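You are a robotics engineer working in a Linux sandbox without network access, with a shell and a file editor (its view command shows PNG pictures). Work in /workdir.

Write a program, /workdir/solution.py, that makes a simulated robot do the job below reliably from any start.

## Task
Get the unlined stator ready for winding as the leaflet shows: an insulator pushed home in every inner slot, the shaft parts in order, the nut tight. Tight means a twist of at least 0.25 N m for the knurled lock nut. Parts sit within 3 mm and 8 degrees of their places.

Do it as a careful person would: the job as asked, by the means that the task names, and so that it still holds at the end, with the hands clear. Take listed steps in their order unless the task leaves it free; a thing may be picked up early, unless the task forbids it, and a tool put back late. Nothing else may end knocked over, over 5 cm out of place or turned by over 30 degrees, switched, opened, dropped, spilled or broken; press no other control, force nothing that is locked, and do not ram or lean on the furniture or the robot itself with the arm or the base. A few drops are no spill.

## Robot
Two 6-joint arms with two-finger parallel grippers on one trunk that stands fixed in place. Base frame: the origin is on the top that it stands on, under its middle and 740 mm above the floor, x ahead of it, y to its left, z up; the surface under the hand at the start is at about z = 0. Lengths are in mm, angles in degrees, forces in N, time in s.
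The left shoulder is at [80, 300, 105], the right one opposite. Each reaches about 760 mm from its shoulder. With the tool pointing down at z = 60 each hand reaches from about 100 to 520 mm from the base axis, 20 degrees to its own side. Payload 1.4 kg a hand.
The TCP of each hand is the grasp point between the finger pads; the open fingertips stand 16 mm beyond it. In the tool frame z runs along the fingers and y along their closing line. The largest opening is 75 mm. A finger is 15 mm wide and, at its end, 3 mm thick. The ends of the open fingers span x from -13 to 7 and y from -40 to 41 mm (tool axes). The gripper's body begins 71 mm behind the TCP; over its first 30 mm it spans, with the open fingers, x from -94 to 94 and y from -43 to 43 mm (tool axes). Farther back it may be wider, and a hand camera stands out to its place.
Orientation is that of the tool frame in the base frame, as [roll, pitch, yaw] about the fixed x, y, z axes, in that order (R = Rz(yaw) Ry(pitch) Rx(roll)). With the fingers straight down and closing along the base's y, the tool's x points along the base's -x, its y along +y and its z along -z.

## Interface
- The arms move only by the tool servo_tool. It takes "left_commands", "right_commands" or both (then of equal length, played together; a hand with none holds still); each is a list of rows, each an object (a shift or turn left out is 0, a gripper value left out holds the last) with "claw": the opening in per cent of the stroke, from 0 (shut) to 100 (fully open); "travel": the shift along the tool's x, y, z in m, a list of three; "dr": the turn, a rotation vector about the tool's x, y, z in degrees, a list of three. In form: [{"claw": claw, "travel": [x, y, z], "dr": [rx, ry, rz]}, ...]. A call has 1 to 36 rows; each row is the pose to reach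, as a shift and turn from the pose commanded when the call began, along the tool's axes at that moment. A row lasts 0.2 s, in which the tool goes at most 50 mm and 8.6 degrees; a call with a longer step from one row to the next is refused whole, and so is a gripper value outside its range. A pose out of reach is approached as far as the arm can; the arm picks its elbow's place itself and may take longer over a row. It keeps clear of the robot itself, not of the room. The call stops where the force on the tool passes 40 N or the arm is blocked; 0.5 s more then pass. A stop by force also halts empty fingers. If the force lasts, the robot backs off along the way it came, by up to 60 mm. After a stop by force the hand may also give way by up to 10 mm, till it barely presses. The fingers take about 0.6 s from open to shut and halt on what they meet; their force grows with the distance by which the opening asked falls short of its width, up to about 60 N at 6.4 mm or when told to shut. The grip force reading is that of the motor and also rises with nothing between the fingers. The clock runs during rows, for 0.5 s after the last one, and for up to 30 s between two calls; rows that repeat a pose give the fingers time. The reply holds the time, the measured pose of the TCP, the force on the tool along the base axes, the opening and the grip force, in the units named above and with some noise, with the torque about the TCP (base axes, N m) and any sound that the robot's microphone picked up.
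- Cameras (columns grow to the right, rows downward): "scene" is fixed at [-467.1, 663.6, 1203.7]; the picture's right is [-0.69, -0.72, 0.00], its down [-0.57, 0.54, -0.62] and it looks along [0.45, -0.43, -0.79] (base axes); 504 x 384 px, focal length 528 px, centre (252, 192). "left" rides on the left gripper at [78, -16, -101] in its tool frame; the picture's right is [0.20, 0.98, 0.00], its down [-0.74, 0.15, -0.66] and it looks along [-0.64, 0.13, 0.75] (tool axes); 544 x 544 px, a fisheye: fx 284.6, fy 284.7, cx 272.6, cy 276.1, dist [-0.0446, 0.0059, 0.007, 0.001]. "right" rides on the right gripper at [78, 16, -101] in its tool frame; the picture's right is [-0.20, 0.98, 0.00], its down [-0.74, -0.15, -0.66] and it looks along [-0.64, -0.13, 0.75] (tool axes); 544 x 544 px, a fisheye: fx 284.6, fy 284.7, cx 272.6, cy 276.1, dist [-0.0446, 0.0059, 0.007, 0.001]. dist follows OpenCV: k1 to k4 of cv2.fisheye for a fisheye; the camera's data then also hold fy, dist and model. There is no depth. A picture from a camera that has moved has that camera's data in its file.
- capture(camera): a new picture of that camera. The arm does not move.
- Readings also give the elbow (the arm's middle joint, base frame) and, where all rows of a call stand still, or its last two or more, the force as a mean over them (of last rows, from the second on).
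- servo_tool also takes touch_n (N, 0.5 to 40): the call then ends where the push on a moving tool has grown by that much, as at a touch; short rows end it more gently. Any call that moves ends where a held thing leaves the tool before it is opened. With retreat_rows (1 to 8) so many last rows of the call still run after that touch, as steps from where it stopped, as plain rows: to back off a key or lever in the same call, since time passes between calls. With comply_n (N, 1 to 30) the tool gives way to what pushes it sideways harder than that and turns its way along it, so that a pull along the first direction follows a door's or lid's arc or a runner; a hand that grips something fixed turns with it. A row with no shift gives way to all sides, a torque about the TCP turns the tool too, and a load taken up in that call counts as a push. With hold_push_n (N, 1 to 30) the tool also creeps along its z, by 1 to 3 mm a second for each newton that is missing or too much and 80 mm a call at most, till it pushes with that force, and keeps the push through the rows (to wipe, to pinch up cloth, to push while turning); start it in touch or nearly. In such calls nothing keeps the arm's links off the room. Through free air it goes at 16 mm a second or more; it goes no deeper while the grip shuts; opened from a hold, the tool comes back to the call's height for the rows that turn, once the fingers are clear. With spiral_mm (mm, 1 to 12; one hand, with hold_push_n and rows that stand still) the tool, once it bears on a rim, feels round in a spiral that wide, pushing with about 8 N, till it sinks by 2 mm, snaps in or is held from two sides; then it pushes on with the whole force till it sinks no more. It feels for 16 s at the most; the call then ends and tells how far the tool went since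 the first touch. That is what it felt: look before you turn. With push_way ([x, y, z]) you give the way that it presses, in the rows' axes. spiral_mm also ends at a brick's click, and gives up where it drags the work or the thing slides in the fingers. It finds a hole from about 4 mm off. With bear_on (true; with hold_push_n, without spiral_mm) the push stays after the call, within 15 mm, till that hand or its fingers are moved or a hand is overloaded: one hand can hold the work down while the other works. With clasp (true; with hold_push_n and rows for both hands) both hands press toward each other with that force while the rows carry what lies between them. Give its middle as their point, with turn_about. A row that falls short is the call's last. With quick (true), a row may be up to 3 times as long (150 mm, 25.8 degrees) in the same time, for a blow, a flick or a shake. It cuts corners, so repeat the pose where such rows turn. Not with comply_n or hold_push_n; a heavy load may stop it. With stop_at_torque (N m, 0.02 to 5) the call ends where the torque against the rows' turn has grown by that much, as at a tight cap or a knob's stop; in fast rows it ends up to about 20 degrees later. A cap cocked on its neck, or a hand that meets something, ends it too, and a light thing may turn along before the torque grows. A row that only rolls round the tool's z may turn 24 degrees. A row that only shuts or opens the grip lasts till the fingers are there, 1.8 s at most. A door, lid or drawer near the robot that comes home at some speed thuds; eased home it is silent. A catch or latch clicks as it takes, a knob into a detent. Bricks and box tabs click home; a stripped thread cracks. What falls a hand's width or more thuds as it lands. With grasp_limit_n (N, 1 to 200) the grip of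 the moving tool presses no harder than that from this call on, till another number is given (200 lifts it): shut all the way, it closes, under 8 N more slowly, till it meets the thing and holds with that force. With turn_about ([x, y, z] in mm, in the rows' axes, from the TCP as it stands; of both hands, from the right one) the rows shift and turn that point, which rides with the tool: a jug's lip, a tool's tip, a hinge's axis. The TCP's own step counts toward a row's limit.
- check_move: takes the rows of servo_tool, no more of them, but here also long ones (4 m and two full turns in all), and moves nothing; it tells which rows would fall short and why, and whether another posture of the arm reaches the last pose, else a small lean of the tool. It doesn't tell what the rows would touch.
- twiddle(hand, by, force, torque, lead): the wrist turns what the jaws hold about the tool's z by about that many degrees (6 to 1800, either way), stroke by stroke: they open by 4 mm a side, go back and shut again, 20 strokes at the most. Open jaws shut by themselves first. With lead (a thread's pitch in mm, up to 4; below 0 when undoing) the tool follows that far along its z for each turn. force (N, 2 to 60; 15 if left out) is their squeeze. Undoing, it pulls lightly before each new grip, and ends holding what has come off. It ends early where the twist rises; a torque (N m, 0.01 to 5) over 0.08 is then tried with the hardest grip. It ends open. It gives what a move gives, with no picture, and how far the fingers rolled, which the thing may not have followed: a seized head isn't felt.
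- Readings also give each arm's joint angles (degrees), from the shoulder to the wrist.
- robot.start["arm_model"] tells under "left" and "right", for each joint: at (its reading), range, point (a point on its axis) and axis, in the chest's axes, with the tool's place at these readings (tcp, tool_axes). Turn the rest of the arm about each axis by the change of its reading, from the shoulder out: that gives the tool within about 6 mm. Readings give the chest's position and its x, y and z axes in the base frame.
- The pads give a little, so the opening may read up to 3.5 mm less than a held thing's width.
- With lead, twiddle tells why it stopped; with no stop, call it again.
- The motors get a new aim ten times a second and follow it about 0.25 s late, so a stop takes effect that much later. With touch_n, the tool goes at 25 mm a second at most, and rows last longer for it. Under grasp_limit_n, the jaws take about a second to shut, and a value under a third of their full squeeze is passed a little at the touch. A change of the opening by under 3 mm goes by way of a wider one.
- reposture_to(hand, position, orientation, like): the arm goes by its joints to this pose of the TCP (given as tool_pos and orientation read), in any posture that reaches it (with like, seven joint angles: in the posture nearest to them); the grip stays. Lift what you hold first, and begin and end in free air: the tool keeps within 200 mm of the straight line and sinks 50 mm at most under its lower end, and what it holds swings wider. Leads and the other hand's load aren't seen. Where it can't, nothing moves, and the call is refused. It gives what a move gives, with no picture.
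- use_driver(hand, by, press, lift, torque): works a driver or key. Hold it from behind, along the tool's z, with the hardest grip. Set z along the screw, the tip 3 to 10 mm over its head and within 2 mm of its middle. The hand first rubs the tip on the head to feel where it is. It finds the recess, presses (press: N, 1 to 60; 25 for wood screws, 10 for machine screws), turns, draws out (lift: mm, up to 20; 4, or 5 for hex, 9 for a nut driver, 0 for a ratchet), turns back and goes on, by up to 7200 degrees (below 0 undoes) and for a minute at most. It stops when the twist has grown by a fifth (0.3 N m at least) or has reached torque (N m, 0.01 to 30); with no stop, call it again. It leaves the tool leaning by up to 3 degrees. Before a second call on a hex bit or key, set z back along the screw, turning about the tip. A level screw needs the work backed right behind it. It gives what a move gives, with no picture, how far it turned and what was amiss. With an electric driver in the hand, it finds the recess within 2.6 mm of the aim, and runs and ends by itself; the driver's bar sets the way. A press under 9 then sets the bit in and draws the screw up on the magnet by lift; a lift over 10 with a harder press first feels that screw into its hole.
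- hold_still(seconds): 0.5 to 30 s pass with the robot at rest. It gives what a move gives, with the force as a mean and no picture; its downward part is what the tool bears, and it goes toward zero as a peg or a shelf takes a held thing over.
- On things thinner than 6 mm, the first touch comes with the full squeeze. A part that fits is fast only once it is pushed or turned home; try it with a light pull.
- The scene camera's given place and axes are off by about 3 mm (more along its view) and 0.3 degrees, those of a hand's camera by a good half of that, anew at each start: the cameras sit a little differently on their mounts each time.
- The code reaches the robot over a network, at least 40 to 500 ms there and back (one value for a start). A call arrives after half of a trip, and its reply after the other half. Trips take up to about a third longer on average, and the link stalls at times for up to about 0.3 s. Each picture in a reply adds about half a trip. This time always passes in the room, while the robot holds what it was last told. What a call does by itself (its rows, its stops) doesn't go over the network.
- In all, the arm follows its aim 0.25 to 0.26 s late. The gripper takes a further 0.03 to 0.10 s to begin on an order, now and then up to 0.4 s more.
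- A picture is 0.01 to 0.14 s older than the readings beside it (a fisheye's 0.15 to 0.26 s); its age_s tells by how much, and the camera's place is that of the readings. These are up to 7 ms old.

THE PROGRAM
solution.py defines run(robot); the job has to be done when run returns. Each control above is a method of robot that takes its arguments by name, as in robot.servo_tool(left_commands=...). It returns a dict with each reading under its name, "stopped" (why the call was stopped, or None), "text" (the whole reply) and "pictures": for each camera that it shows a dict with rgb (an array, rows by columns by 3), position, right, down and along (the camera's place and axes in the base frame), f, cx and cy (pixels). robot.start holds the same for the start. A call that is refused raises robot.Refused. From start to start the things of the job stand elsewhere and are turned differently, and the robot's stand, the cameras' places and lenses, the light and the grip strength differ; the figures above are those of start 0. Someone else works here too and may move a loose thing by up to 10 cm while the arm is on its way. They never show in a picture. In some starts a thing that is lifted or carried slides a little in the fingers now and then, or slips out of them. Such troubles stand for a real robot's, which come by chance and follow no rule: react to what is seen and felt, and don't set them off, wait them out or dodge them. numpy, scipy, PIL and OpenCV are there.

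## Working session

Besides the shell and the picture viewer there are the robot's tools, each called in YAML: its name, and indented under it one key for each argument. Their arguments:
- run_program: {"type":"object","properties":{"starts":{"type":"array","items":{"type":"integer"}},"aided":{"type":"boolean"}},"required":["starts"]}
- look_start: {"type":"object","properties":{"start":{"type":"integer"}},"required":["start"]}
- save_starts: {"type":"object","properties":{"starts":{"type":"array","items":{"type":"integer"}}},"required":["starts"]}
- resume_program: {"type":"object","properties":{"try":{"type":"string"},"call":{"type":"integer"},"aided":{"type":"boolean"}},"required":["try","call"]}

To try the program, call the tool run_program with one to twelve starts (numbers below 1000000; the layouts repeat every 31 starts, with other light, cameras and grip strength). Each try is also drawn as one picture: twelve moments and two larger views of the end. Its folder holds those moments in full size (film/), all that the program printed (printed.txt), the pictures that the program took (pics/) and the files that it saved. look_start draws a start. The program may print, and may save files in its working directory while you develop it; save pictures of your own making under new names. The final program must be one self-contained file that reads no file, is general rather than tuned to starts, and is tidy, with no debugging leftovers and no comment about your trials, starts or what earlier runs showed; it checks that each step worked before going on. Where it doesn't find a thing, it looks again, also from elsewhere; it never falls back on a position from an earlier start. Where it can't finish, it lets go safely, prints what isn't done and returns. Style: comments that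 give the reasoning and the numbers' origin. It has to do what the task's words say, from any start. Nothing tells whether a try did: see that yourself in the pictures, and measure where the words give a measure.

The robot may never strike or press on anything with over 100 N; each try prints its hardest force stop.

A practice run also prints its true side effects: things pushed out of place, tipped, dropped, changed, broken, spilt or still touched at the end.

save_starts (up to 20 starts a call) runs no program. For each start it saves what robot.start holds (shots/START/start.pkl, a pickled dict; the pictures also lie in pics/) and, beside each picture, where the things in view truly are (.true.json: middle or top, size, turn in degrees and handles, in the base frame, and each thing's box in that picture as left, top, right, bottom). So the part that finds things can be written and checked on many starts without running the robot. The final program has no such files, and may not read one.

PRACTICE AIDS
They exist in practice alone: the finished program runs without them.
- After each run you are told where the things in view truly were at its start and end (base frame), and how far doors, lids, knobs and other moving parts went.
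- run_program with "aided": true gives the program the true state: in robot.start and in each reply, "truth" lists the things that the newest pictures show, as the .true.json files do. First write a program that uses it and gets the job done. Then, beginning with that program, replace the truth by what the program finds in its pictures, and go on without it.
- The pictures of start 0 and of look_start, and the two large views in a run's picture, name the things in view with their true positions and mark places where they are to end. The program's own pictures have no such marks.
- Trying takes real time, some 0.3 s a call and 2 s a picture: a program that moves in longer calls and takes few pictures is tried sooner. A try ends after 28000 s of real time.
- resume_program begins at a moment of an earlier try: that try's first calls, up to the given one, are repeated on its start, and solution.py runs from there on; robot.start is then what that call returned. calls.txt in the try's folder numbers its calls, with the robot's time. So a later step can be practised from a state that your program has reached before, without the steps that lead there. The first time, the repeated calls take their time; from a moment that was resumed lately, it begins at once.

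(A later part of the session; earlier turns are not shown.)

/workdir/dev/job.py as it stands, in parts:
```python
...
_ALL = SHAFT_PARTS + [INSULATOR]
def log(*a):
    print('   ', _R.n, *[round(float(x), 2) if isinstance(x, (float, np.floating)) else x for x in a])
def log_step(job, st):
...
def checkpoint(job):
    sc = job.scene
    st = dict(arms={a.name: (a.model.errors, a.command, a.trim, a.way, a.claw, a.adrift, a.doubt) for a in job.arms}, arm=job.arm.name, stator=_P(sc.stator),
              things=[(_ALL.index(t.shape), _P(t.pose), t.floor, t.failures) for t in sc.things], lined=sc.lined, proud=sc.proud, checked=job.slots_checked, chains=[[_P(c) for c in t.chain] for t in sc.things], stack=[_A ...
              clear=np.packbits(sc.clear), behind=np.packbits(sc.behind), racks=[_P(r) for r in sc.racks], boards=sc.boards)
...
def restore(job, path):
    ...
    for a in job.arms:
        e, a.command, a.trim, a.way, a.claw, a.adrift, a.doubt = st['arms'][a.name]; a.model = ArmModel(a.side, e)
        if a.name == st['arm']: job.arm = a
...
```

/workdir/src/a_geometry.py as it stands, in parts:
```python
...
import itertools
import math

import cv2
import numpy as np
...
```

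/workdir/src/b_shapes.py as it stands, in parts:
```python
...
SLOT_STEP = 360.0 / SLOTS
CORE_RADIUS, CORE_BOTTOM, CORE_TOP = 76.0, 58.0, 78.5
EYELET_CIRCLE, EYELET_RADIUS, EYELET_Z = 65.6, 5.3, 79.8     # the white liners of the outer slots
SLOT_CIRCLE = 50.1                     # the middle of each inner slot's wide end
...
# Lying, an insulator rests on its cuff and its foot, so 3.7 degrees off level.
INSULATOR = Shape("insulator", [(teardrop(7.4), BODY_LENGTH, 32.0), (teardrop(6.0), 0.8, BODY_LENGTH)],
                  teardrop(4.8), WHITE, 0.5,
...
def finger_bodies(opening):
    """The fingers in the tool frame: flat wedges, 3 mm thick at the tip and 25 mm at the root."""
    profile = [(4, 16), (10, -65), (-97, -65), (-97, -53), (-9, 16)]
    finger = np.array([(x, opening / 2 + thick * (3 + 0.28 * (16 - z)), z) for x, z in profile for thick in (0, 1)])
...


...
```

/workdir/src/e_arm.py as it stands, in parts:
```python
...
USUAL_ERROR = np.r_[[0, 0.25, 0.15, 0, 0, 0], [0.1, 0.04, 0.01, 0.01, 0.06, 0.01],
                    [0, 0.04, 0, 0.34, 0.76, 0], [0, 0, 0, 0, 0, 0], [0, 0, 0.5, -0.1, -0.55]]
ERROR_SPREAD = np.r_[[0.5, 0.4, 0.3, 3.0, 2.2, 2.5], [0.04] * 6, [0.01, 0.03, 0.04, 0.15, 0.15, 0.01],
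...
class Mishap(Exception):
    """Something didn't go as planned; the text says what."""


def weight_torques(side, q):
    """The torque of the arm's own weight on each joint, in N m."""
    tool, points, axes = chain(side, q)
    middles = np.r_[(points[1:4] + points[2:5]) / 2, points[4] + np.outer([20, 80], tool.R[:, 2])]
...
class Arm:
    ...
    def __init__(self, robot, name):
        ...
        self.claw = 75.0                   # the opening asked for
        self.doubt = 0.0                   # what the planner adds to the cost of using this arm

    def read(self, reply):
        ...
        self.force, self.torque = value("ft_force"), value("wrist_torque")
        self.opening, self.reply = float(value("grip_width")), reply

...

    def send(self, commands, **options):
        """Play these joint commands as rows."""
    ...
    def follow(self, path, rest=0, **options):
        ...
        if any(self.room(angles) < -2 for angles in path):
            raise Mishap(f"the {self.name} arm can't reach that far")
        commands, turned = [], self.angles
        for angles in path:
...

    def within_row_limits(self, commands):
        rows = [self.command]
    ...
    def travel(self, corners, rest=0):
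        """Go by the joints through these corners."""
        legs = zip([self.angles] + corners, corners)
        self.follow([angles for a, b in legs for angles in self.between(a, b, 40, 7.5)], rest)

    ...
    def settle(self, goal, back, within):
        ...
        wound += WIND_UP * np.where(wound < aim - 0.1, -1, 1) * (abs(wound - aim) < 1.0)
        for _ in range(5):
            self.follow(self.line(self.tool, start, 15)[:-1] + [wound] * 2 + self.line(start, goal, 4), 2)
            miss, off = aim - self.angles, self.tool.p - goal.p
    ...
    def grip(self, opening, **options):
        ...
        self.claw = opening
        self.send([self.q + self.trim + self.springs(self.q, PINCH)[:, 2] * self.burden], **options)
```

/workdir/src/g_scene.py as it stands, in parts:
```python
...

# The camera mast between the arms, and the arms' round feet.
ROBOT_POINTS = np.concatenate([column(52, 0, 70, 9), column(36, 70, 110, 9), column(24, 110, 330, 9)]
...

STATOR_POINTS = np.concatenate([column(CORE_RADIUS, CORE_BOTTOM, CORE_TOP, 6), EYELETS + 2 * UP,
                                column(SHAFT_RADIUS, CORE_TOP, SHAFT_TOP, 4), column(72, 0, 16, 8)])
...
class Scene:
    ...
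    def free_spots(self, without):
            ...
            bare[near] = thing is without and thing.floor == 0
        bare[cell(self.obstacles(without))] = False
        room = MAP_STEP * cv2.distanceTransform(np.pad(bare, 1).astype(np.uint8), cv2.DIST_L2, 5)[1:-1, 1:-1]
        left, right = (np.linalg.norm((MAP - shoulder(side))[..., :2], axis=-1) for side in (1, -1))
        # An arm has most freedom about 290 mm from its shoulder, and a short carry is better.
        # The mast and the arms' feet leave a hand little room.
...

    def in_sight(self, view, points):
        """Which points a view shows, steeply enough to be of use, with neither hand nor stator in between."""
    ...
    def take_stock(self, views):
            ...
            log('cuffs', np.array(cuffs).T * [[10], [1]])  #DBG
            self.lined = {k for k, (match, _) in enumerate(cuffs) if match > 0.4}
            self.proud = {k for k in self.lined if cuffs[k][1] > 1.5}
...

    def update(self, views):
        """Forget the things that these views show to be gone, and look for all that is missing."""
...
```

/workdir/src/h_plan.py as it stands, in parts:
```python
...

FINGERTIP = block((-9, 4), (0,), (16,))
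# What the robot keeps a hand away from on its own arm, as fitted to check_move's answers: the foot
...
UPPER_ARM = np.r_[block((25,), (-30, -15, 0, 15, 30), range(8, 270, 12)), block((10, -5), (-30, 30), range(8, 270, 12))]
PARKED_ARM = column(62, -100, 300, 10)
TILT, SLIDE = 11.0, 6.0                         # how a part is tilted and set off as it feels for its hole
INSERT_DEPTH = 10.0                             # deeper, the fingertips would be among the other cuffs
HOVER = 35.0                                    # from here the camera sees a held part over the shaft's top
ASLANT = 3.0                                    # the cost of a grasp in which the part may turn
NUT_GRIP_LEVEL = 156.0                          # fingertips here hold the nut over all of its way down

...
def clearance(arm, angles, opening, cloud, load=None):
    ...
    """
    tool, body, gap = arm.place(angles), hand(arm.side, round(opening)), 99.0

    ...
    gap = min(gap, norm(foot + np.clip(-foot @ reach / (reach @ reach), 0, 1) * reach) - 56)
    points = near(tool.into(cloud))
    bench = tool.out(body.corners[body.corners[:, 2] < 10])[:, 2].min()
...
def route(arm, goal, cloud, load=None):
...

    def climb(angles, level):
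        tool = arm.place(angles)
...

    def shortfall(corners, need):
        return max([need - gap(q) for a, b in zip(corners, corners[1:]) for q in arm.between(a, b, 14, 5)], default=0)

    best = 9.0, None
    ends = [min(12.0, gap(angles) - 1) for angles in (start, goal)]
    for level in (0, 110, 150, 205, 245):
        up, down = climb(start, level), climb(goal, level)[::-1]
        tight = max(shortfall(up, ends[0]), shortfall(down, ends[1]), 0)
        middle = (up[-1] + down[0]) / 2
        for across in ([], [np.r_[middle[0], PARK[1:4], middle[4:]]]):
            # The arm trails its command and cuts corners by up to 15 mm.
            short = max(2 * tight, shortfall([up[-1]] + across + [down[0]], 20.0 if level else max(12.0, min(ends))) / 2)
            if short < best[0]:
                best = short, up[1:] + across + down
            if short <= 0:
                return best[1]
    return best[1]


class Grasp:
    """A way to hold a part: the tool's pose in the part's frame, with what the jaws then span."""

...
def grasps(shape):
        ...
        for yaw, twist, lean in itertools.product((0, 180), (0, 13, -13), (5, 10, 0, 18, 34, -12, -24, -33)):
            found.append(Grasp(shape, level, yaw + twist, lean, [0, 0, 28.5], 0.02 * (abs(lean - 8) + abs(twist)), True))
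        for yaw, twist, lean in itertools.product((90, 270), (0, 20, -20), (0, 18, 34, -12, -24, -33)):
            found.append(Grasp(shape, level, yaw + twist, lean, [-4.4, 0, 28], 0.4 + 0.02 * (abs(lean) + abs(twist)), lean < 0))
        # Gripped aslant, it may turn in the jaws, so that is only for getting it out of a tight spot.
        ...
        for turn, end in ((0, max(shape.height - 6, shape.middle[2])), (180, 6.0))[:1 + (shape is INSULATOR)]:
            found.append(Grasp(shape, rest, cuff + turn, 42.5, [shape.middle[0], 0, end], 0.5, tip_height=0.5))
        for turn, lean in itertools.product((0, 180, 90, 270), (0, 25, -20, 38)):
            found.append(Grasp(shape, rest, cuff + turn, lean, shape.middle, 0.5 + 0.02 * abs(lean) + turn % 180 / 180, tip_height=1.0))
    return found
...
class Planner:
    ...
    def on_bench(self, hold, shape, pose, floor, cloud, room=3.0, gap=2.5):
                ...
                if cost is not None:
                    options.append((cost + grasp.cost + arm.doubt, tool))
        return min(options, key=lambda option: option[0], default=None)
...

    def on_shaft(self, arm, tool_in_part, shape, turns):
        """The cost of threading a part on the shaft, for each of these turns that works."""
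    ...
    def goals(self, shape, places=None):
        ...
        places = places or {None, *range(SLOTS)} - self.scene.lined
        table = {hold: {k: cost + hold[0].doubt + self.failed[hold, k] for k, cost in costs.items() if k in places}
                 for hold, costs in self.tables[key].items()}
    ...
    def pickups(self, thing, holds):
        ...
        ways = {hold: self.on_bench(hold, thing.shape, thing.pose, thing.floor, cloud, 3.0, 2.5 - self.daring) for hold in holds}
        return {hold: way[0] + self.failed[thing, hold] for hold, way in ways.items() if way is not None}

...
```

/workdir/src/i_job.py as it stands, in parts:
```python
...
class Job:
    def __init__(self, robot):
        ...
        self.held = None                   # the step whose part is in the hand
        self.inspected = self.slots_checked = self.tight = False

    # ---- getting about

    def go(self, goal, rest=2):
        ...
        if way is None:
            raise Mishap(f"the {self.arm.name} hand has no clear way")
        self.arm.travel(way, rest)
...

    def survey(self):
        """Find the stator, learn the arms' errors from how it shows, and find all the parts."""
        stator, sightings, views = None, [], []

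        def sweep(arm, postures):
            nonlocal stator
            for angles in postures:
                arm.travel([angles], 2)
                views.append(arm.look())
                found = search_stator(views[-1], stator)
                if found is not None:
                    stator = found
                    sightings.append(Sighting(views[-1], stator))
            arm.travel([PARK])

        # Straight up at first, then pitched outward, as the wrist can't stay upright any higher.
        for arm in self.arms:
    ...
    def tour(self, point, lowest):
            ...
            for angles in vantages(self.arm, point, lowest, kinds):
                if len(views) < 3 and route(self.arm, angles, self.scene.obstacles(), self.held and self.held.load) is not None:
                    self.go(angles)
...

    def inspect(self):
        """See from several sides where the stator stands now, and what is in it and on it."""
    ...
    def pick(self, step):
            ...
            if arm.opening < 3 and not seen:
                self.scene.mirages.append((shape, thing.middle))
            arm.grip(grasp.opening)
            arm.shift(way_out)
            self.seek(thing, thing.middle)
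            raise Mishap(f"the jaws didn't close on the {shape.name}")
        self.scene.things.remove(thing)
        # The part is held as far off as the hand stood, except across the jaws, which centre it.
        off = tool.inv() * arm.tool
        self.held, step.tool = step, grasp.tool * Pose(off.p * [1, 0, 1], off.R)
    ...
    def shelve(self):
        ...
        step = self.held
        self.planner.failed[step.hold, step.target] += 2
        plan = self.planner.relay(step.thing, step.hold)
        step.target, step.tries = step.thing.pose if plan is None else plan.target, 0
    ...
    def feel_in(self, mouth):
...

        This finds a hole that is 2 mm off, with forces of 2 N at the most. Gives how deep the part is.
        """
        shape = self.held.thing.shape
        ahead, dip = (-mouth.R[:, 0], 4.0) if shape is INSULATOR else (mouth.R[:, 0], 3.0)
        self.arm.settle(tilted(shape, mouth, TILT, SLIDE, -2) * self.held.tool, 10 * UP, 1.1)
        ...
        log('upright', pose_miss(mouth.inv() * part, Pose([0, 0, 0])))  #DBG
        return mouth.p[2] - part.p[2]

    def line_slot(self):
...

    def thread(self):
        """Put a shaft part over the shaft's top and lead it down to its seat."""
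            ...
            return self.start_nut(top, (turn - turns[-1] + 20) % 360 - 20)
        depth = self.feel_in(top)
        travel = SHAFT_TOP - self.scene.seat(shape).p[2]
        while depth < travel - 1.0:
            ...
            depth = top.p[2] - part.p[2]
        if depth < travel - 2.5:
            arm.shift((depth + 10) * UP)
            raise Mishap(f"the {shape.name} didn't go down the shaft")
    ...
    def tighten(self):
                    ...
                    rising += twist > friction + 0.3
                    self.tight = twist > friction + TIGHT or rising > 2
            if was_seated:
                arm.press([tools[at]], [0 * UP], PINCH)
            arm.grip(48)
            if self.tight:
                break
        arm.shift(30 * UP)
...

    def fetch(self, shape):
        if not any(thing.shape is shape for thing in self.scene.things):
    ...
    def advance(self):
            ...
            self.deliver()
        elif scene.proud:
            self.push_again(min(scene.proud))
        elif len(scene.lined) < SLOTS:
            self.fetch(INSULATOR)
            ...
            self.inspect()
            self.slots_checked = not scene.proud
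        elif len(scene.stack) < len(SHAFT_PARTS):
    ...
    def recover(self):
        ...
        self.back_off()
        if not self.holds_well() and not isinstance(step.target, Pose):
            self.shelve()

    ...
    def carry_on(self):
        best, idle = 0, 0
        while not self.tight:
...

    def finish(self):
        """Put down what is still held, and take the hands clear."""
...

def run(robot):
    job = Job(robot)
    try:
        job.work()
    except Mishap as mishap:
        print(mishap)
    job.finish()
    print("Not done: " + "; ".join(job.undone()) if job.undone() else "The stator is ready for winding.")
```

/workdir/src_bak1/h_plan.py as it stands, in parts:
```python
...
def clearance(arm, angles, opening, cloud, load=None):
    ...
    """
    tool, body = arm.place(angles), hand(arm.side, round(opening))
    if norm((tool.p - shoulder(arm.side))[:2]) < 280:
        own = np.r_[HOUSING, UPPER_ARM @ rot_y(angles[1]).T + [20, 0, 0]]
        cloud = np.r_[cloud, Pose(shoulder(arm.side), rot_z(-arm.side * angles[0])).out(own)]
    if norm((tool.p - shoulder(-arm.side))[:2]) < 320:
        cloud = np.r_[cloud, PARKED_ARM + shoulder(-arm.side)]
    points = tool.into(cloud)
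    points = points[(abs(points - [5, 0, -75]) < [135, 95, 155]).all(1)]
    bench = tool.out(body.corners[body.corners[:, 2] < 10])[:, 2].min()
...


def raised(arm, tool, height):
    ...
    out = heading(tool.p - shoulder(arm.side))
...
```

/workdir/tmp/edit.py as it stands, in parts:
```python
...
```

```bash
cd /workdir && cp -r src src_bak2 && cat > tmp/e1.py <<'E'
import sys; sys.path.insert(0,'tmp')
from edit import F
with F('src/a_geometry.py') as f:
    f.rep("import math\n","import math\nimport re\n")
with F('src/b_shapes.py') as f:
    f.rep("EYELET_CIRCLE, EYELET_RADIUS, EYELET_Z = 65.6, 5.3, 79.8     # the white liners of the outer slots",
          "EYELET_CIRCLE, EYELET_RADIUS = 65.6, 5.3       # the white liners of the outer slots, flush with the core")
    f.rep("EYELET_Z","CORE_TOP")
    f.rep("(teardrop(6.0), 0.8, BODY_LENGTH)","(teardrop(6.0), 0, BODY_LENGTH)")
    f.rep("profile = [(4, 16),","profile = [(6, 16),")
for n in ('c_vision','g_scene'):
    with F('src/%s.py'%n) as f: f.s=f.s.replace('EYELET_Z','CORE_TOP')
with F('src/e_arm.py') as f:
    f.rep("[0, 0, 0.5, -0.1, -0.55]]","[0, 0, -0.6, -0.1, -0.55]]")
    f.rep('''the text says what."""
''','''the text says what."""


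class NoWay(Mishap):
    """A move was given up before it began, for lack of room or reach."""
''')
    f.rep('''        self.doubt = 0.0                   # what the planner adds to the cost of using this arm
''','''        self.barred = []                   # commands at which, the robot says, it would meet itself
''')
    f.rep('''self.opening, self.reply = float(value("grip_width")), reply''','''self.opening, self.squeeze, self.reply = float(value("grip_width")), float(value("grip_force")), reply''')
    f.span('''    def send(self, commands''','''    def within_row_limits''','''    def send(self, commands, ask=False, **options):
        """Play these joint commands as rows; with ask, only once the robot has said that they keep clear of it."""
        for first in range(0, len(commands), 36):
            origin, rows = forward(self.side, self.command).inv(), []
            for command in commands[first:first + 36]:
                step = origin * forward(self.side, command)
                rows.append({"travel": (step.p / 1000).tolist(), "dr": to_rotvec(step.R).tolist(),
                             "claw": float(np.clip(self.claw / 0.75, 0, 100))})
            move = {f"{self.name}_commands": rows}
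            try:
                clash = ask and re.search(r"row (\\d+): the arm would meet", self.robot.check_move(**move)["text"])
                if clash:
                    self.barred.append(commands[first + int(clash[1]) - 1])
                    log('barred', self.name, self.barred[-1], forward(self.side, self.barred[-1]).p)  #DBG
                    raise NoWay(f"the {self.name} arm would come too near the robot itself")
                self.read(self.robot.servo_tool(**move, **options))
            except self.robot.Refused as refusal:
                raise Mishap(f"the {self.name} arm refused a move: {refusal}") from refusal
            self.command = command
            trouble = self.reply["stopped"] or next((key for key in self.reply if "out of reach" in key), None)
            if trouble:
                # The robot now takes about the pose that it has reached as its command.
                self.command, self.adrift = self.q.copy(), True
                raise Mishap(f"the {self.name} arm stopped: {trouble}")

    def follow(self, path, rest=0, **options):
        """Go through these true joint angles, a row each, and rest for some rows at the last."""
        if any(angles is None for angles in path) or self.room(path[-1]) < -3:
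            raise NoWay(f"the {self.name} arm can't reach that far")
        commands, turned, way = [], self.angles, self.way
        for angles in path:
            moved = abs(angles - turned) > 0.15
            way = np.where(moved, np.sign(angles - turned), way)
            turned = np.where(moved, angles, turned)
            command = self.reading_for(angles) + (FRICTION_LAG + self.model.errors[PLAY]) * way + self.trim \\
                + self.springs(angles, PINCH)[:, 2] * self.burden
            commands.append(np.clip(command, JOINT_LOW + 0.3, JOINT_HIGH - 0.3))
        self.send(self.within_row_limits(commands) + commands[-1:] * rest, **options)
        self.way = way

''')
    f.rep('''        if any(angles is None for angles in path) or self.room(path[-1]) < -3:''','''        if any(self.room(angles) < -3 for angles in path):''')
    f.rep('''        """Go by the joints through these corners."""
        legs = zip([self.angles] + corners, corners)
        self.follow([angles for a, b in legs for angles in self.between(a, b, 40, 7.5)], rest)''',
'''        """Go by the joints through these corners, or as near them as the joints' ranges allow."""
        offset = self.model.errors[OFFSET]
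        corners = [np.clip(corner, JOINT_LOW + offset + 1, JOINT_HIGH + offset - 1) for corner in corners]
        legs = zip([self.angles] + corners, corners)
        self.follow([angles for a, b in legs for angles in self.between(a, b, 40, 7.5)], rest, ask=True)''')
    f.rep('''< 0:
            raise Mishap(f"the {self.name} arm can't reach that far")''','''< 0:
            raise NoWay(f"the {self.name} arm can't reach that far")''')
    f.rep('''        for _ in range(5):
            self.follow(self.line(self.tool, start, 15)[:-1] + [wound] * 2 + self.line(start, goal, 4), 2)''',
'''        for attempt in range(5):
            self.follow(self.line(self.tool, start, 15)[:-1] + [wound] * 2 + self.line(start, goal, 4), 2, ask=not attempt)''')
    f.rep('''path):
            raise Mishap(f"the {self.name} arm can't reach that far")''','''path):
            raise NoWay(f"the {self.name} arm can't reach that far")''')
    f.rep('''[:, 2] * self.burden], **options)
''','''[:, 2] * self.burden], **options)
        # A row that shifts the command doesn't wait for the jaws. The lightest grip used reads 11 N.
        for _ in range(3):
            if abs(self.opening - opening) > 1.5 and self.squeeze < 8:
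                self.send([self.command])
''')
with F('src/g_scene.py') as f:
    f.span("# The camera mast between","STATOR_POINTS =",'''def arm_foot(side):
    """Points on an arm's foot, with the bar across it that the robot keeps a hand away from (by check_move)."""
    bar = [(x + inset * (x > 0), y * (118 - 1.3 * inset), z) for inset, z in ((0, 14), (0, 28), (12, 43), (24, 58))
           for x, y in [(14, y) for y in np.linspace(-1, 1, 21)] + list(itertools.product((-26, -12, 0), (1, -1)))]
    return np.r_[column(42, 0, 60, 9), bar] + shoulder(side) * [1, 1, 0]


# The camera mast between the arms, and their feet.
ROBOT_POINTS = np.concatenate([column(52, 0, 70, 9), column(36, 70, 110, 9), column(24, 110, 330, 9), arm_foot(1), arm_foot(-1)])
''')
    f.rep('''        bare[cell(self.obstacles(without))] = False
''','''        bare[cell(self.obstacles(without))] = False
        # Farther to the sides lie thin leads, which the map doesn't show.
        bare &= abs(MAP[..., 1] - self.stator.p[1]) < 440
''')
    f.rep('''    def in_sight(self''','''    def shun(self, point):
        """Put nothing down near this point from now on."""
        self.clear = self.clear & (np.linalg.norm((MAP - point)[..., :2], axis=-1) > 20)

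    def in_sight(self''')
    f.span('''            self.lined = {k for k, (match, _)''','''    def update(self''','''            # A cuff matches by over 0.4 and an empty slot by under 0.3; a height is good to 1.5 mm.
            self.lined = {k for k, (match, _) in enumerate(cuffs) if match > (0.29 if k in self.lined else 0.38)}
            self.proud = {k for k in self.lined if cuffs[k][1] > 2.2}
        for shape in SHAFT_PARTS[len(self.stack):][:len(self.lined) == SLOTS]:
            # The nut may be anywhere on its 9.5 mm of thread.
            highest = 11.0 if shape is NUT else 2.0
            match, rise = rise_over(views, shape, self.seat(shape), np.arange(-3, highest + 1.1, 0.5))
            log('on the shaft?', shape.name, match, rise)  #DBG
            if self.missing(shape) and match > LIKELY and -2 < rise < highest:
                self.stack.append(shape)

''')
with F('src/h_plan.py') as f:
    f.rep("FINGERTIP = block((-9, 4), (0,), (16,))","FINGERTIP = block((-5.5, 6), (0,), (16,))")
    f.rep("PARKED_ARM = column(62, -100, 300, 10)","PARKED_ARM = np.r_[column(62, -100, 45, 10), column(90, 45, 300, 12)]\nLEVERS = np.radians([290.0, 290, 290, 166, 166, 100])     # mm that the hand goes for a degree of each joint")
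    f.rep("INSERT_DEPTH = 10.0 ","INSERT_DEPTH = 9.0  ")
    f.rep("NUT_GRIP_LEVEL = 156.0","NUT_GRIP_LEVEL = 155.5")
    f.rep("ASLANT = 3.0 ","PUSH_OPENING = 8.0                              # so far apart, the fingertips can't slide into a cuff\nASLANT = 3.0 ")
    f.span("    tool, body, gap = arm.place(angles)","    points = near(tool.into(cloud))",'''    tool, body = arm.place(angles), hand(arm.side, round(opening))
    q = angles - arm.model.errors[OFFSET]
    as_read, joints, _ = chain(arm.side, q)
    gap = min([(abs(q - barred) * LEVERS).max() - 15 for barred in arm.barred], default=99.0)

    def near(points):
        return points[(abs(points - [5, 0, -75]) < [135, 95, 155]).all(1)]

    if norm((tool.p - shoulder(arm.side))[:2]) < 280:
        # The robot goes by its readings, and its margin leaves about 6 mm for their errors.
        own = Pose(shoulder(arm.side), rot_z(-arm.side * q[0])).out(np.r_[HOUSING, UPPER_ARM @ rot_y(q[1]).T + [20, 0, 0]])
        gap = min(gap, body.gap(near(as_read.into(own))), body.gap(near(tool.into(own))) + 6)
    if norm((tool.p - shoulder(-arm.side))[:2]) < 350:
        cloud = np.r_[cloud, PARKED_ARM + shoulder(-arm.side)]
    # The forearm, about 64 mm wide, has to pass the mast and the other arm.
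    reach = max((joints[3:5] - joints[0])[:, :2], key=norm)
    for post, radius in ((-joints[0, :2], 24), ((shoulder(-arm.side) - joints[0])[:2], 90)):
        gap = min(gap, norm(post - np.clip(post @ reach / (reach @ reach), 0, 1) * reach) - radius - 32)
''')
    f.rep("[0, 0, 28.5]","[0, 0, 27.5]"); f.rep("[-4.4, 0, 28]","[-4.4, 0, 27]",2)
    f.rep("0.5, tip_height=0.5))","0.5, tip_height=1.2))"); f.rep("tip_height=1.0))","tip_height=1.5))")
    f.rep('''        return 0.2 * max(0.0, 10 - min(gaps)) + 0.03 * max(0.0, 15 - min(map(arm.room, postures))) \\
            + 0.04 * max(0.0, 55 - postures[0][2])''','''        room = min(map(arm.room, postures))
        return 0.2 * max(0.0, 10 - min(gaps)) + 0.03 * max(0.0, 15 - room) + 0.2 * max(0.0, 7 - room) \\
            + 0.04 * max(0.0, 55 - postures[0][2])''')
    f.rep("cost + grasp.cost + arm.doubt","cost + grasp.cost"); f.rep("cost + hold[0].doubt + self.failed","cost + self.failed")
    f.rep('''    def on_shaft(self''','''    def push_hold(self, k, last_arm):
        """The arm, and the tool's pose in the slot's frame, with the fingertips on the wide end of a seated cuff.

        The hand stays nearly upright, as a tip that leans would wedge in the bore.
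        """
        slot, cloud, options = self.scene.slot(k), self.scene.fixtures(), []
        for yaw, lean in itertools.product(range(0, 360, 15), (0, 6, 12, -6, -12)):
            R = rot_z(yaw) @ rot_y(-lean) @ DOWN
            tips = FINGERTIP @ R.T
            home = Pose([-1 - tips[:, 0].mean(), -tips[:, 1].mean(), INSULATOR.height - BODY_LENGTH - tips[:, 2].min()], R)
            options += [(0.06 * abs(lean) + 0.01 * (slot * home).apart(arm.tool)[1] + 3 * (arm is not last_arm), arm, home)
                        for arm in self.arms]
        best = math.inf, None, None
        for cost, arm, home in sorted(options, key=lambda option: option[0]):
            if cost < best[0]:
                ease = self.ease(arm, [(slot * home).moved(h * UP) for h in (-2, 25, HOVER)], PUSH_OPENING, cloud, 3.0, 3.0)
                if ease is not None and cost + ease < best[0]:
                    best = cost + ease, arm, home
        return best[1:]

    def on_shaft(self''')
    f.rep('''        return {hold: way[0] + self.failed[thing, hold] for hold, way in ways.items() if way is not None}''',
          '''        return {hold: way[0] + 1.5 * self.failed[thing, hold] for hold, way in ways.items()
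                if way is not None and self.failed[thing, hold] < 3}''')
with F('src/i_job.py') as f:
    f.rep('''        self.inspected = self.slots_checked = self.tight = False
''','''        self.inspected = self.slots_checked = self.tight = False
        self.pushes = collections.Counter()        # how often each slot's insulator has been pushed
        self.idle = 0                      # steps since the job last got on
''')
    f.rep('''raise Mishap(f"the {self.arm.name} hand has no clear way")''','''raise NoWay(f"the {self.arm.name} hand has no clear way")''')
    f.span("        stator, sightings, views = None, [], []","        # Straight up at first",'''        stator, sightings, views = None, [], []

        def sweep(arm, postures):
            nonlocal stator
            for view in self.sweep(arm, postures):
                views.append(view)
                found = search_stator(view, stator)
                if found is not None:
                    stator = found
                    sightings.append(Sighting(view, stator))

''')
    f.rep('''    def survey(self):''','''    @staticmethod
    def sweep(arm, postures):
        """Views from those of these high postures that the arm can get to. It ends parked."""
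        views = []
        for angles in postures:
            with contextlib.suppress(NoWay):
                arm.travel([angles], 2)
                views.append(arm.look())
        arm.travel([PARK])
        return views

    def survey(self):''')
    f.span('''                if len(views) < 3 and route(''','''    def inspect(self):''','''                if len(views) < 3:
                    with contextlib.suppress(NoWay):
                        self.go(angles)
                        views.append(self.arm.look())
        return views

    def seek(self, thing, point):
        """Look round this point of the bench for a thing that isn't where it should be."""
        scene, self.arm.claw = self.scene, 75.0
        views, known = self.tour(point * [1, 1, 0], 105), thing in scene.things
        if known:
            if len(scene.best_views(views, thing.middle, 2)) < 2:
                # Its place is hidden from here, so nothing speaks against what was seen before.
                thing.doubted = True
                return
            scene.things.remove(thing)
        others = list(scene.things)
        scene.update(views)
        found = min((new for new in scene.things if new.shape is thing.shape and new not in others),
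                    key=lambda new: norm(new.middle - point), default=None)
        thing.doubted = found is not None and norm(found.middle - thing.middle) < 8
        if known and not thing.doubted:
            scene.shun(thing.middle)
            scene.mirages += [(thing.shape, thing.middle)] * (found is None)
        if found is not None:
            log('found', found.shape.name, found.middle, found.pose.R[2, 2], found.floor, found.match)  #DBG
            # It keeps its record, so that what has failed with it isn't tried again and again.
            thing.pose, thing.floor = found.pose, found.floor
            scene.things[scene.things.index(found)] = thing

    def look_everywhere(self):
        views, self.idle = [], self.idle + PATIENCE // 4
        for arm in sorted(self.arms, key=lambda arm: arm is not self.arm):
            self.change_to(arm)
            arm.claw = 75.0
            self.go(PARK, 0)
            views += self.sweep(arm, SURVEY)
        self.scene.update(views)

''')
    f.rep('''                self.scene.mirages.append((shape, thing.middle))
''','''                self.scene.mirages.append((shape, thing.middle))
                self.scene.things.remove(thing)
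''')
    f.rep('''        self.scene.things.remove(thing)
        # The part is held''','''        self.scene.things.remove(thing)
        self.planner.failed[thing, step.hold] -= 1
        # The part is held''')
    f.rep('''        self.planner.failed[step.hold, step.target] += 2
''','''        self.planner.failed[step.hold, step.target] += 3
        if isinstance(step.target, Pose):
            self.scene.shun(step.target.out(step.thing.shape.middle))
            step.thing.chain = []
''')
    f.rep("with forces of 2 N at the most. Gives how deep the part is.","with forces of 2 N at the most. Gives where the part gets to.")
    f.rep("(-mouth.R[:, 0], 4.0) if shape is INSULATOR else (mouth.R[:, 0], 3.0)","(-mouth.R[:, 0], 3.0) if shape is INSULATOR else (mouth.R[:, 0], 2.5)")
    f.span("        return mouth.p[2] - part.p[2]\n","    def thread(self):",'''        return part

    def lead_down(self, slot, part):
        """Lead an insulator whose toe is caught down into its slot. Gives how deep it gets."""
        toe = Pose([-TEARDROP_LENGTH, 0, 0])
        for swing in (0, 8, 12):
            # Beyond a millimetre of slack, the slot tells better than the picture how the part sits in the jaws.
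            off = (part.p - slot.p) * [1, 1, 0]
            mouth = slot.moved(off * max(0.0, 1 - 1 / (norm(off) + 1e-6)))
            if swing:
                # A turn about the narrow end brings the wide end over the slot.
                wiggle = [(turned(mouth * toe, yaw) * toe.inv()).moved(-5.5 * UP) for yaw in swing * np.sin(np.linspace(0, 2 * math.pi, 13))]
                wiggle = [pose for pose in wiggle if self.arm.room(self.arm.solve(pose * self.held.tool)) > 0]
                part = self.bear(wiggle, [-2 * UP] * len(wiggle)) if wiggle else part
                log('wiggled', slot.p[2] - part.p[2])  #DBG
            if slot.p[2] - part.p[2] > 3.5:
                part = self.bear([mouth.moved(-down * UP) for down in (6, 8, INSERT_DEPTH, INSERT_DEPTH)], [-UP] * 4)
                log('down', pose_miss(slot.inv() * part, Pose([0, 0, 0])))  #DBG
            if slot.p[2] - part.p[2] > INSERT_DEPTH - 1.5:
                break
        return slot.p[2] - part.p[2]

    def line_slot(self):
        arm, step, k = self.arm, self.held, self.held.target
        view = self.hover(self.scene.slot(k).moved(HOVER * UP) * step.tool)
        slot = self.sight_stator(view) * self.scene.slot(k)
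        self.sight_load(view)
        if self.lead_down(slot, self.feel_in(slot)) < INSERT_DEPTH - 2.5:
            raise Mishap(f"the insulator didn't go into slot {k}")
        self.let_go(step.grasp.width + 6)
        self.scene.lined.add(k)
        self.scene.proud.add(k)
        arm.shift(18 * UP)
        self.push_home(k, slot)

    def push_home(self, k, slot=None):
        """Press on the cuff with the fingertips. slot is its place as the working arm has just seen it."""
        self.pushes[k] += 1
        arm, home = self.planner.push_hold(k, self.arm)
        if arm is None:
            raise NoWay(f"slot {k} is out of reach")
        fresh = slot is not None and arm is self.arm
        self.change_to(arm)
        arm.claw = PUSH_OPENING
        if not fresh:
            slot = self.sight_stator(self.hover(self.scene.slot(k).moved(HOVER * UP) * home)) * self.scene.slot(k)
        home = slot * home
        if arm.tool.apart(home)[1] > 25:
            self.go(arm.solve(home.moved(25 * UP)), 0)
        arm.follow(arm.line(arm.tool, home.moved(18 * UP), 8), 2)
        arm.press([home.moved(h * UP) for h in (14, 10, 6, 3, 0, 0, 0, 0)], [-f * UP for f in (0, 0, 0, 0, 1, 3, 6, 8)],
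                  FINGERTIP.mean(0))
        sunk = home.p[2] - arm.tool.p[2]
        log('pushed', pose_miss(slot.inv() * arm.tool, slot.inv() * home)[:3], math.degrees(math.acos(-home.R[2, 2])), 'left', -sunk)  #DBG
        arm.follow(arm.line(home, home.moved(24 * UP), 8))
        # The hand gives by about 1.5 mm under these 8 N; with no cuff under it, it would go on by over 5 mm.
        if -0.7 < sunk < 4.5:
            self.scene.proud.discard(k)
        else:
            self.inspect()

''')
    f.rep('''        depth = self.feel_in(top)
''','''        depth = top.p[2] - self.feel_in(top).p[2]
''')
    f.rep('''        if depth < travel - 2.5:
''','''        # The part may have slid in the jaws by some millimetres.
        if depth < travel - 4:
''')
    f.rep('''                    self.tight = twist > friction + TIGHT or rising > 2
            if was_seated:
                arm.press([tools[at]], [0 * UP], PINCH)
''','''                    self.tight = twist > friction + TIGHT or rising > 2
            if was_seated:
                arm.press([tools[at]], [0 * UP], PINCH)
                # A whole stroke without a rise shows that it was only the arm's friction.
                seated = twist > friction + 0.1
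''')
    f.rep('''        elif scene.proud:
            self.push_again(min(scene.proud))
''','''        elif self.to_push():
            self.push_home(min(self.to_push()))
''')
    f.rep("self.slots_checked = not scene.proud","self.slots_checked = not self.to_push()")
    f.rep('''    def fetch(self, shape):''','''    def to_push(self):
        """The slots whose insulators stand proud, unless three pushes haven't changed that."""
        return [k for k in self.scene.proud if self.pushes[k] < 3]

    def fetch(self, shape):''')
    f.rep('''        if not self.holds_well() and not isinstance(step.target, Pose):
            self.shelve()''','''        if not self.holds_well() or isinstance(step.target, Pose):
            self.shelve()''')
    f.span("        best, idle = 0, 0","    def finish(self):",'''        best = 0
        while not self.tight and self.idle <= PATIENCE:
            try:
                self.advance()
            except Mishap as mishap:
                print(mishap)
                log('MISHAP', mishap)  #DBG
                with contextlib.suppress(Mishap):
                    self.recover()
            done = len(self.scene.lined) + len(self.scene.stack)
            best, self.idle = max(best, done), (self.idle + 1) * (done <= best)

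''')
with F('dev/job.py') as f:
    f.rep("a.adrift, a.doubt) for","a.adrift, a.barred) for"); f.rep("a.adrift, a.doubt = st","a.adrift, a.barred = st")
    f.rep('''def log(*a):
''','''class Cap(Exception): pass
_mishaps = [0]; CAP_TIME = 1750; CAP_MISHAPS = 14
def log(*a):
    _mishaps[0] += a[0] == 'MISHAP'
''')
    f.rep('''    sc = job.scene
    st = dict''','''    sc = job.scene
    if job.arm.reply['time'] > CAP_TIME - 300 * (len(sc.stack) < 5) or _mishaps[0] >= CAP_MISHAPS: raise Cap()
    st = dict''')
open('dev/r3.py','w').write('''def run(robot):
    import traceback
    t0 = _time.process_time()
    job = begin(robot)
    try: job.carry_on()
    except Cap: print('CAP', job.undone(), job.arm.reply['time'], 'cpu', _time.process_time() - t0); return
    except Exception: traceback.print_exc(); return
    job.finish(); print('END', job.undone(), job.arm.reply['time'], 'cpu', _time.process_time() - t0)
''')
E
python3 tmp/e1.py && ./mk.sh dev/hooks.py dev/job.py dev/r3.py && grep -n "doubt\b\|push_again\|EYELET_Z" src/* dev/job.py tmp/p1.py; cat tmp/p1.py; python3 -m pyflakes solution.py 2>/dev/null | head
```

```text
2349 solution.py
exec(open('dev/off.py').read())
def dry(arms,sc,verbose=True):
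    pl=Planner(sc,arms);last=arms[0];t0=time.time();log=[]
    for a in arms: a.q=PARK.copy()
    for shape in [INSULATOR]+SHAFT_PARTS:
        for n in range(40):
            if not any(t.shape is shape for t in sc.things): break
            st=pl.next_step(shape,last)
            if st is None: log.append('STUCK %s %s'%(shape.name,[(t.middle.round(),t.upright) for t in sc.things if t.shape is shape]));sc.things=[t for t in sc.things if t.shape is not shape];break
            a=last=st.arm;th=st.thing;cloud=sc.obstacles(th)
            c,tool=pl.on_bench((a,st.grasp),shape,th.pose,th.floor,cloud,3,2.5-pl.daring)
            a.opening=st.grasp.opening;up=overlook(a,tool,a.opening,cloud);r=route(a,up,sc.obstacles()) if up is not None else None
            flag=('' if r else ' NOROUTE1')+(' DARING' if pl.daring else '')
            a.q=a.reading_for(a.solve(tool.moved(pl.way_out(shape,th.pose,th.floor))));a.opening=st.grasp.width
            sc.things.remove(th)
            load=Solids([st.grasp.tool.into(block(*zip(shape.corners.min(0),shape.corners.max(0))))])
            if isinstance(st.target,Pose):
                g=raised(a,pl.on_bench((a,st.grasp),shape,st.target,0,cloud)[1],30);tg='bench(%d,%d,%s)'%(*st.target.p[:2],'up' if st.target.R[2,2]>.9 else 'lying')
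            elif st.target is None:
                cs=pl.on_shaft(a,st.grasp.tool,shape,np.arange(14)*SLOT_STEP);k=min(cs,key=cs.get);g=a.solve(sc.stator*Pose(184*UP,rot_z(k))*st.grasp.tool);tg='shaft[%d]'%len(cs)
            else: g=a.solve(sc.slot(st.target).moved(HOVER*UP)*st.grasp.tool);tg='s%d'%st.target
            r=route(a,g,sc.obstacles(),load);flag+='' if r else ' NOROUTE2'
            a.q=a.reading_for(g)
            if isinstance(st.target,Pose): th.pose,th.floor=st.target,0.0;sc.things.append(th)
            elif st.target is None: sc.stack.append(shape)
            else: sc.lined.add(st.target)
            R=st.grasp.tool.R
            log.append('%s%s%d/%d>%s c%.1f%s'%(shape.name[0],a.name[0].upper(),heading(-R[:,0]),round(math.degrees(math.asin(R[2,0]*-1))),tg,c,flag))
    print('  %.0fs'%(time.time()-t0),len(log),' | '.join(log))
if __name__=='__main__':
  for run in RUNS[int(sys.argv[1])::2]:
    arms,stator,views,truth=rebuild(run);print(run[-7:]);dry(arms,scene_of(run,stator))
```

```bash
cd /workdir && export OMP_NUM_THREADS=1 && python3 - <<'E'
s=open('tmp/p1.py').read()
s=s.replace("            else: sc.lined.add(st.target)\n","""            else:
                sc.lined.add(st.target); pa,home=pl.push_hold(st.target,a)
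                if pa is None: flag+=' NOPUSH'
                else:
                    ang=(sc.slot(st.target)*home).apart(a.tool)[1]
                    if pa is not a or ang>25: flag+=' push%s%d'%('' if pa is a else 'OTHER',ang)
""")
open('tmp/p1.py','w').write(s)
E
(python3 tmp/p1.py 0 > tmp/p1_0.txt 2>&1 &  python3 tmp/p1.py 1 > tmp/p1_1.txt 2>&1; wait); cat tmp/p1_0.txt tmp/p1_1.txt | python3 -c "
import sys,re
for l in sys.stdin:
    if l.startswith('  '):
        p=l.split('|'); print(p[0].split()[:2], 'relays',sum('bench' in x for x in p), 'turnpush',sum('push' in x for x in p), [x.strip()[:90] for x in p if re.search('STUCK|NOROUTE|DARING|NOPUSH|OTHER',x)])
    else: print(l.strip(),end=' ')
"
```

```text
_start0 ['21s', '21'] relays 2 turnpush 4 []
_start3 ['24s', '20'] relays 1 turnpush 1 []
_start5 ['28s', '25'] relays 6 turnpush 6 ['iR0/10>s0 c1.3 NOROUTE2']
_start7 ['36s', '26'] relays 7 turnpush 6 []
_start1 ['23s', '21'] relays 2 turnpush 4 []
_start4 ['47s', '22'] relays 3 turnpush 3 []
_start6 ['13s', '19'] relays 0 turnpush 4 []
_start8 ['14s', '22'] relays 3 turnpush 5 []
```

```bash
cd /workdir && export OMP_NUM_THREADS=1 && grep -A1 start5 tmp/p1_0.txt | tail -1 | tr '|' '\n' | head -30 | paste -sd'|' | cut -c1-1200; cat > tmp/p5.py <<'E'
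import sys
exec(open('tmp/p1.py').read().split("if __name__")[0])
np.set_printoptions(suppress=True, precision=0, linewidth=200)
_route=route
def route(a,g,cloud,load=None):
    r=_route(a,g,cloud,load)
    if r is None:
        print('from',a.angles,a.tool.p,'to',g,a.place(g).p)
        def gap(q): return min(clearance(a,q,max(a.opening,a.claw),cloud,load),99)
        print('claw',a.claw,a.opening,'ends',gap(a.angles),gap(g))
        for h in (20,50,100,150,200):
            for q0 in (a.angles,g):
                q=raised(a,a.place(q0),h); print(h,q,None if q is None else round(gap(q)),end='   ')
            print()
    return r
run=[r for r in RUNS if r.endswith('start5')][0]
arms,stator,views,truth=rebuild(run);dry(arms,scene_of(run,stator))
E
python3 tmp/p5.py | cut -c1-200
```

```text
  28s 25 iL0/-12>s2 c0.4 | iL0/-12>s7 c0.4 | iL180/34>s4 c0.5 push65 | iL-69/-33>s10 c1.5 push94 | iR0/-12>s11 c1.2 | iR0/-12>s6 c0.4 | iR180/34>s9 c0.5 push65 | iR0/10>s13 c0.0 | iR180/34>s8 c1.7 push65 | iR0/10>s0 c1.3 NOROUTE2 | iL180/34>s5 c1.9 push65 | iR-74/51>bench(167,-16,lying) c1.3 | iR-74/-86>bench(476,-319,lying) c0.5 | iR0/86>bench(332,-370,lying) c0.5 | iL-74/-44>bench(348,357,up) c0.5 | iL180/34>s3 c0.5 push63 | iR-74/-44>bench(499,-258,up) c0.5 | iR0/10>s1 c0.0 | iR180/-44>bench(448,-372,up) c0.5 | iR-13/-12>s12 c0.7 | rL0/28>shaft[5] c0.3 | bR0/28>shaft[5] c0.3 | gR0/20>shaft[4] c0.2 | bR0/28>shaft[5] c0.3 | lR0/28>shaft[5] c0.3
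from [76. 20. 94. 63. 98. 70.] [132.  48.  61.] to [47. 34. 54. 84. 95. 34.] [330.  -1. 151.]
claw 75.0 14.8 ends 11.015410382008914 24.500148279731192
20 [76. 20. 90. 67. 98. 69.] 11   20 [47. 32. 53. 85. 95. 34.] 27   
50 [76. 19. 84. 74. 98. 69.] 11   50 [46. 27. 53. 83. 94. 34.] 31   
100 [76. 21. 70. 86. 98. 69.] 11   100 [46. 20. 52. 85. 94. 33.] 41   
150 [75. 15. 67. 86. 98. 69.] -4   150 [46. 14. 50. 85. 94. 33.] 99   
200 [75. 11. 62. 86. 97. 69.] -3   200 [45. 10. 45. 85. 93. 33.] 99   
  29s 25 iL0/-12>s2 c0.4 | iL0/-12>s7 c0.4 | iL180/34>s4 c0.5 push65 | iL-69/-33>s10 c1.5 push94 | iR0/-12>s11 c1.2 | iR0/-12>s6 c0.4 | iR180/34>s9 c0.5 push65 | iR0/10>s13 c0.0 | iR180/34>s8 c1.7 pus
```

```bash
cd /workdir && export OMP_NUM_THREADS=1 && cat > tmp/e2.py <<'E'
import sys; sys.path.insert(0,'tmp')
from edit import F
with F('src/h_plan.py') as f:
    f.span("    def climb(angles, level):","        middle = (up[-1]",'''    def shortfall(corners, need):
        return max([need - gap(q) for a, b in zip(corners, corners[1:]) for q in arm.between(a, b, 14, 5)] + [0])

    def climb(angles, level, need):
        """The way up to that level and what it lacks in room; it slants only if straight up is tight."""
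        tool, ways = arm.place(angles), []
        count = math.ceil((level - tool.p[2]) / 50)
        for slant in [0 * UP, *polar(28.0, heading(tool.p - shoulder(arm.side)) + np.array([0, 90, 270, 180]))]:
            steps = [raised(arm, tool.moved((i + 0.5) * slant), (level - tool.p[2]) * (i + 1) / count) for i in range(count)]
            steps = [angles] + [step for step in steps if step is not None]
            ways.append((shortfall(steps, need), steps))
            if ways[-1][0] <= 0:
                break
        return min(ways, key=lambda way: way[0])

    best = 9.0, None
    ends = [min(12.0, gap(angles) - 1) for angles in (start, goal)]
    for level in (0, 110, 150, 205, 245):
        (lack_up, up), (lack_down, down) = climb(start, level, ends[0]), climb(goal, level, ends[1])
        tight, down = max(lack_up, lack_down), down[::-1]
''')
E
python3 tmp/e2.py; cat > tmp/p6.py <<'E'
import sys
exec(open('tmp/p1.py').read().split("if __name__")[0])
def from_state(path):
    st=pickle.load(open(path,'rb')); arms=[]
    for n,v in st['arms'].items():
        a=Arm.__new__(Arm); a.name=n; a.side=1 if n=='left' else -1; a.model=ArmModel(a.side,v[0]); a.barred=[]; a.way=np.zeros(6); a.claw=0; a.opening=0; a.q=PARK.copy(); arms.append(a)
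    sc=Scene(Pose(*st['stator'])); sh=MAP.shape[:2]
    sc.things=[Thing(_ALL[i],Pose(*p),f) for i,p,f,n in st['things']]
    sc.lined,sc.stack,sc.racks,sc.boards=set(st['lined']),[_ALL[i] for i in st['stack']],[Pose(*r) for r in st['racks']],st['boards']
    sc.clear,sc.behind=(np.unpackbits(st[k])[:sh[0]*sh[1]].reshape(sh)>0 for k in ('clear','behind'))
    return arms,sc
def first_state(run): return min(glob.glob(run+'/state_*.pkl'),key=lambda f:int(f.split('_')[-1][:-4]))
if __name__=='__main__':
  runs=[r for r in sorted(glob.glob('runs/'+sys.argv[1])) if glob.glob(r+'/state_*')]
  for run in runs[int(sys.argv[2])::2]:
    print(run[-7:]); dry(*from_state(first_state(run)))
E
cat > tmp/sum1.py <<'E'
import sys,re
for l in sys.stdin:
    if l.startswith('  '):
        p=l.split('|'); print(p[0].split()[:2], 'relays',sum('bench' in x for x in p), 'turnpush',sum('push' in x for x in p), [x.strip()[:90] for x in p if re.search('STUCK|NOROUTE|DARING|NOPUSH|OTHER',x)])
    else: print(l.strip(),end=' ')
E
(python3 tmp/p6.py '024*' 0 > tmp/p1_0.txt 2>&1 &  python3 tmp/p6.py '024*' 1 > tmp/p1_1.txt 2>&1; wait); cat tmp/p1_0.txt tmp/p1_1.txt | python3 tmp/sum1.py
```

```text
_start0 ['16s', '21'] relays 2 turnpush 4 []
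_start3 ['18s', '20'] relays 1 turnpush 1 []
_start5 ['33s', '25'] relays 6 turnpush 6 []
_start8 ['21s', '22'] relays 3 turnpush 5 []
start12 ['17s', '21'] relays 3 turnpush 6 ['iL-13/-33>s7 c1.1 pushOTHER135']
_start4 ['46s', '23'] relays 4 turnpush 3 []
_start6 ['12s', '19'] relays 0 turnpush 4 []
```

```bash
cd /workdir && cat > solution.py <<'E'
import time
def run(robot):
    t=time.time(); robot.hold_still(seconds=10); print(round(t%1000,1), round(time.time()-t,1))
E
free -m
```

```text
               total        used        free      shared  buff/cache   available
Mem:            3987         356        3485          13         378        3630
Swap:              0           0           0
```

run_program:
  starts: [1,1,1,1,1,1,1,1,1,1,1,1]
  aided: true

```text
start 1: the program ran to its end; ended at 11 s after 1 calls; force stops 0; side effects: none; picture: runs/026_start1/film.png
truly, at the start (base frame, mm): slot insulator middle [299.0, 414.0, 16.0], turned 12.0 degrees; slot insulator middle [193.0, 328.0, 16.0], turned -4.0 degrees; slot insulator middle [154.0, 298.0, 16.0], turned 67.0 degrees; slot insulator middle [341.0, 271.0, 16.0], turned -98.0 degrees; slot insulator middle [312.0, 230.0, 16.0], turned -22.0 degrees; slot insulator middle [296.0, 165.0, 16.0], turned -138.0 degrees; slot insulator middle [145.0, -5.0, 16.0], turned -154.0 degrees; slot insulator middle [135.0, -105.0, 16.0], turned 4.0 degrees; slot insulator middle [212.0, -153.0, 28.0], turned -5.0 degrees; slot insulator middle [360.0, -143.0, 16.0], turned 79.0 degrees; slot insulator middle [207.0, -220.0, 28.0], turned -5.0 degrees; slot insulator middle [204.0, -254.0, 28.0], turned -5.0 degrees; slot insulator middle [299.0, -243.0, 16.0], turned -9.0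 degrees; slot insulator middle [350.0, -343.0, 16.0], turned 96.0 degrees; red hub guard middle [290.0, -115.0, 6.0], turned -91.0 degrees; brass shaft spacer middle [394.0, 218.0, 17.0], turned 175.0 degrees
truly, at the end (base frame, mm): slot insulator middle [299.0, 414.0, 16.0], turned 12.0 degrees; slot insulator middle [193.0, 328.0, 16.0], turned -4.0 degrees; slot insulator middle [154.0, 298.0, 16.0], turned 67.0 degrees; slot insulator middle [341.0, 271.0, 16.0], turned -98.0 degrees; slot insulator middle [312.0, 230.0, 16.0], turned -22.0 degrees; slot insulator middle [296.0, 165.0, 16.0], turned -138.0 degrees; slot insulator middle [145.0, -5.0, 16.0], turned -154.0 degrees; slot insulator middle [135.0, -105.0, 16.0], turned 4.0 degrees; slot insulator middle [212.0, -153.0, 28.0], turned -5.0 degrees; slot insulator middle [360.0, -143.0, 16.0], turned 79.0 degrees; slot insulator middle [207.0, -220.0, 28.0], turned -5.0 degrees; slot insulator middle [204.0, -254.0, 28.0], turned -5.0 degrees; slot insulator middle [299.0, -243.0, 16.0], turned -9.0 degrees; slot insulator middle [350.0, -343.0, 16.0], turned 96.0 degrees; red hub guard middle [290.0, -115.0, 6.0], turned -91.0 degrees; brass shaft spacer middle [394.0, 218.0, 17.0], turned 175.0 degrees
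848.6 5.6
```

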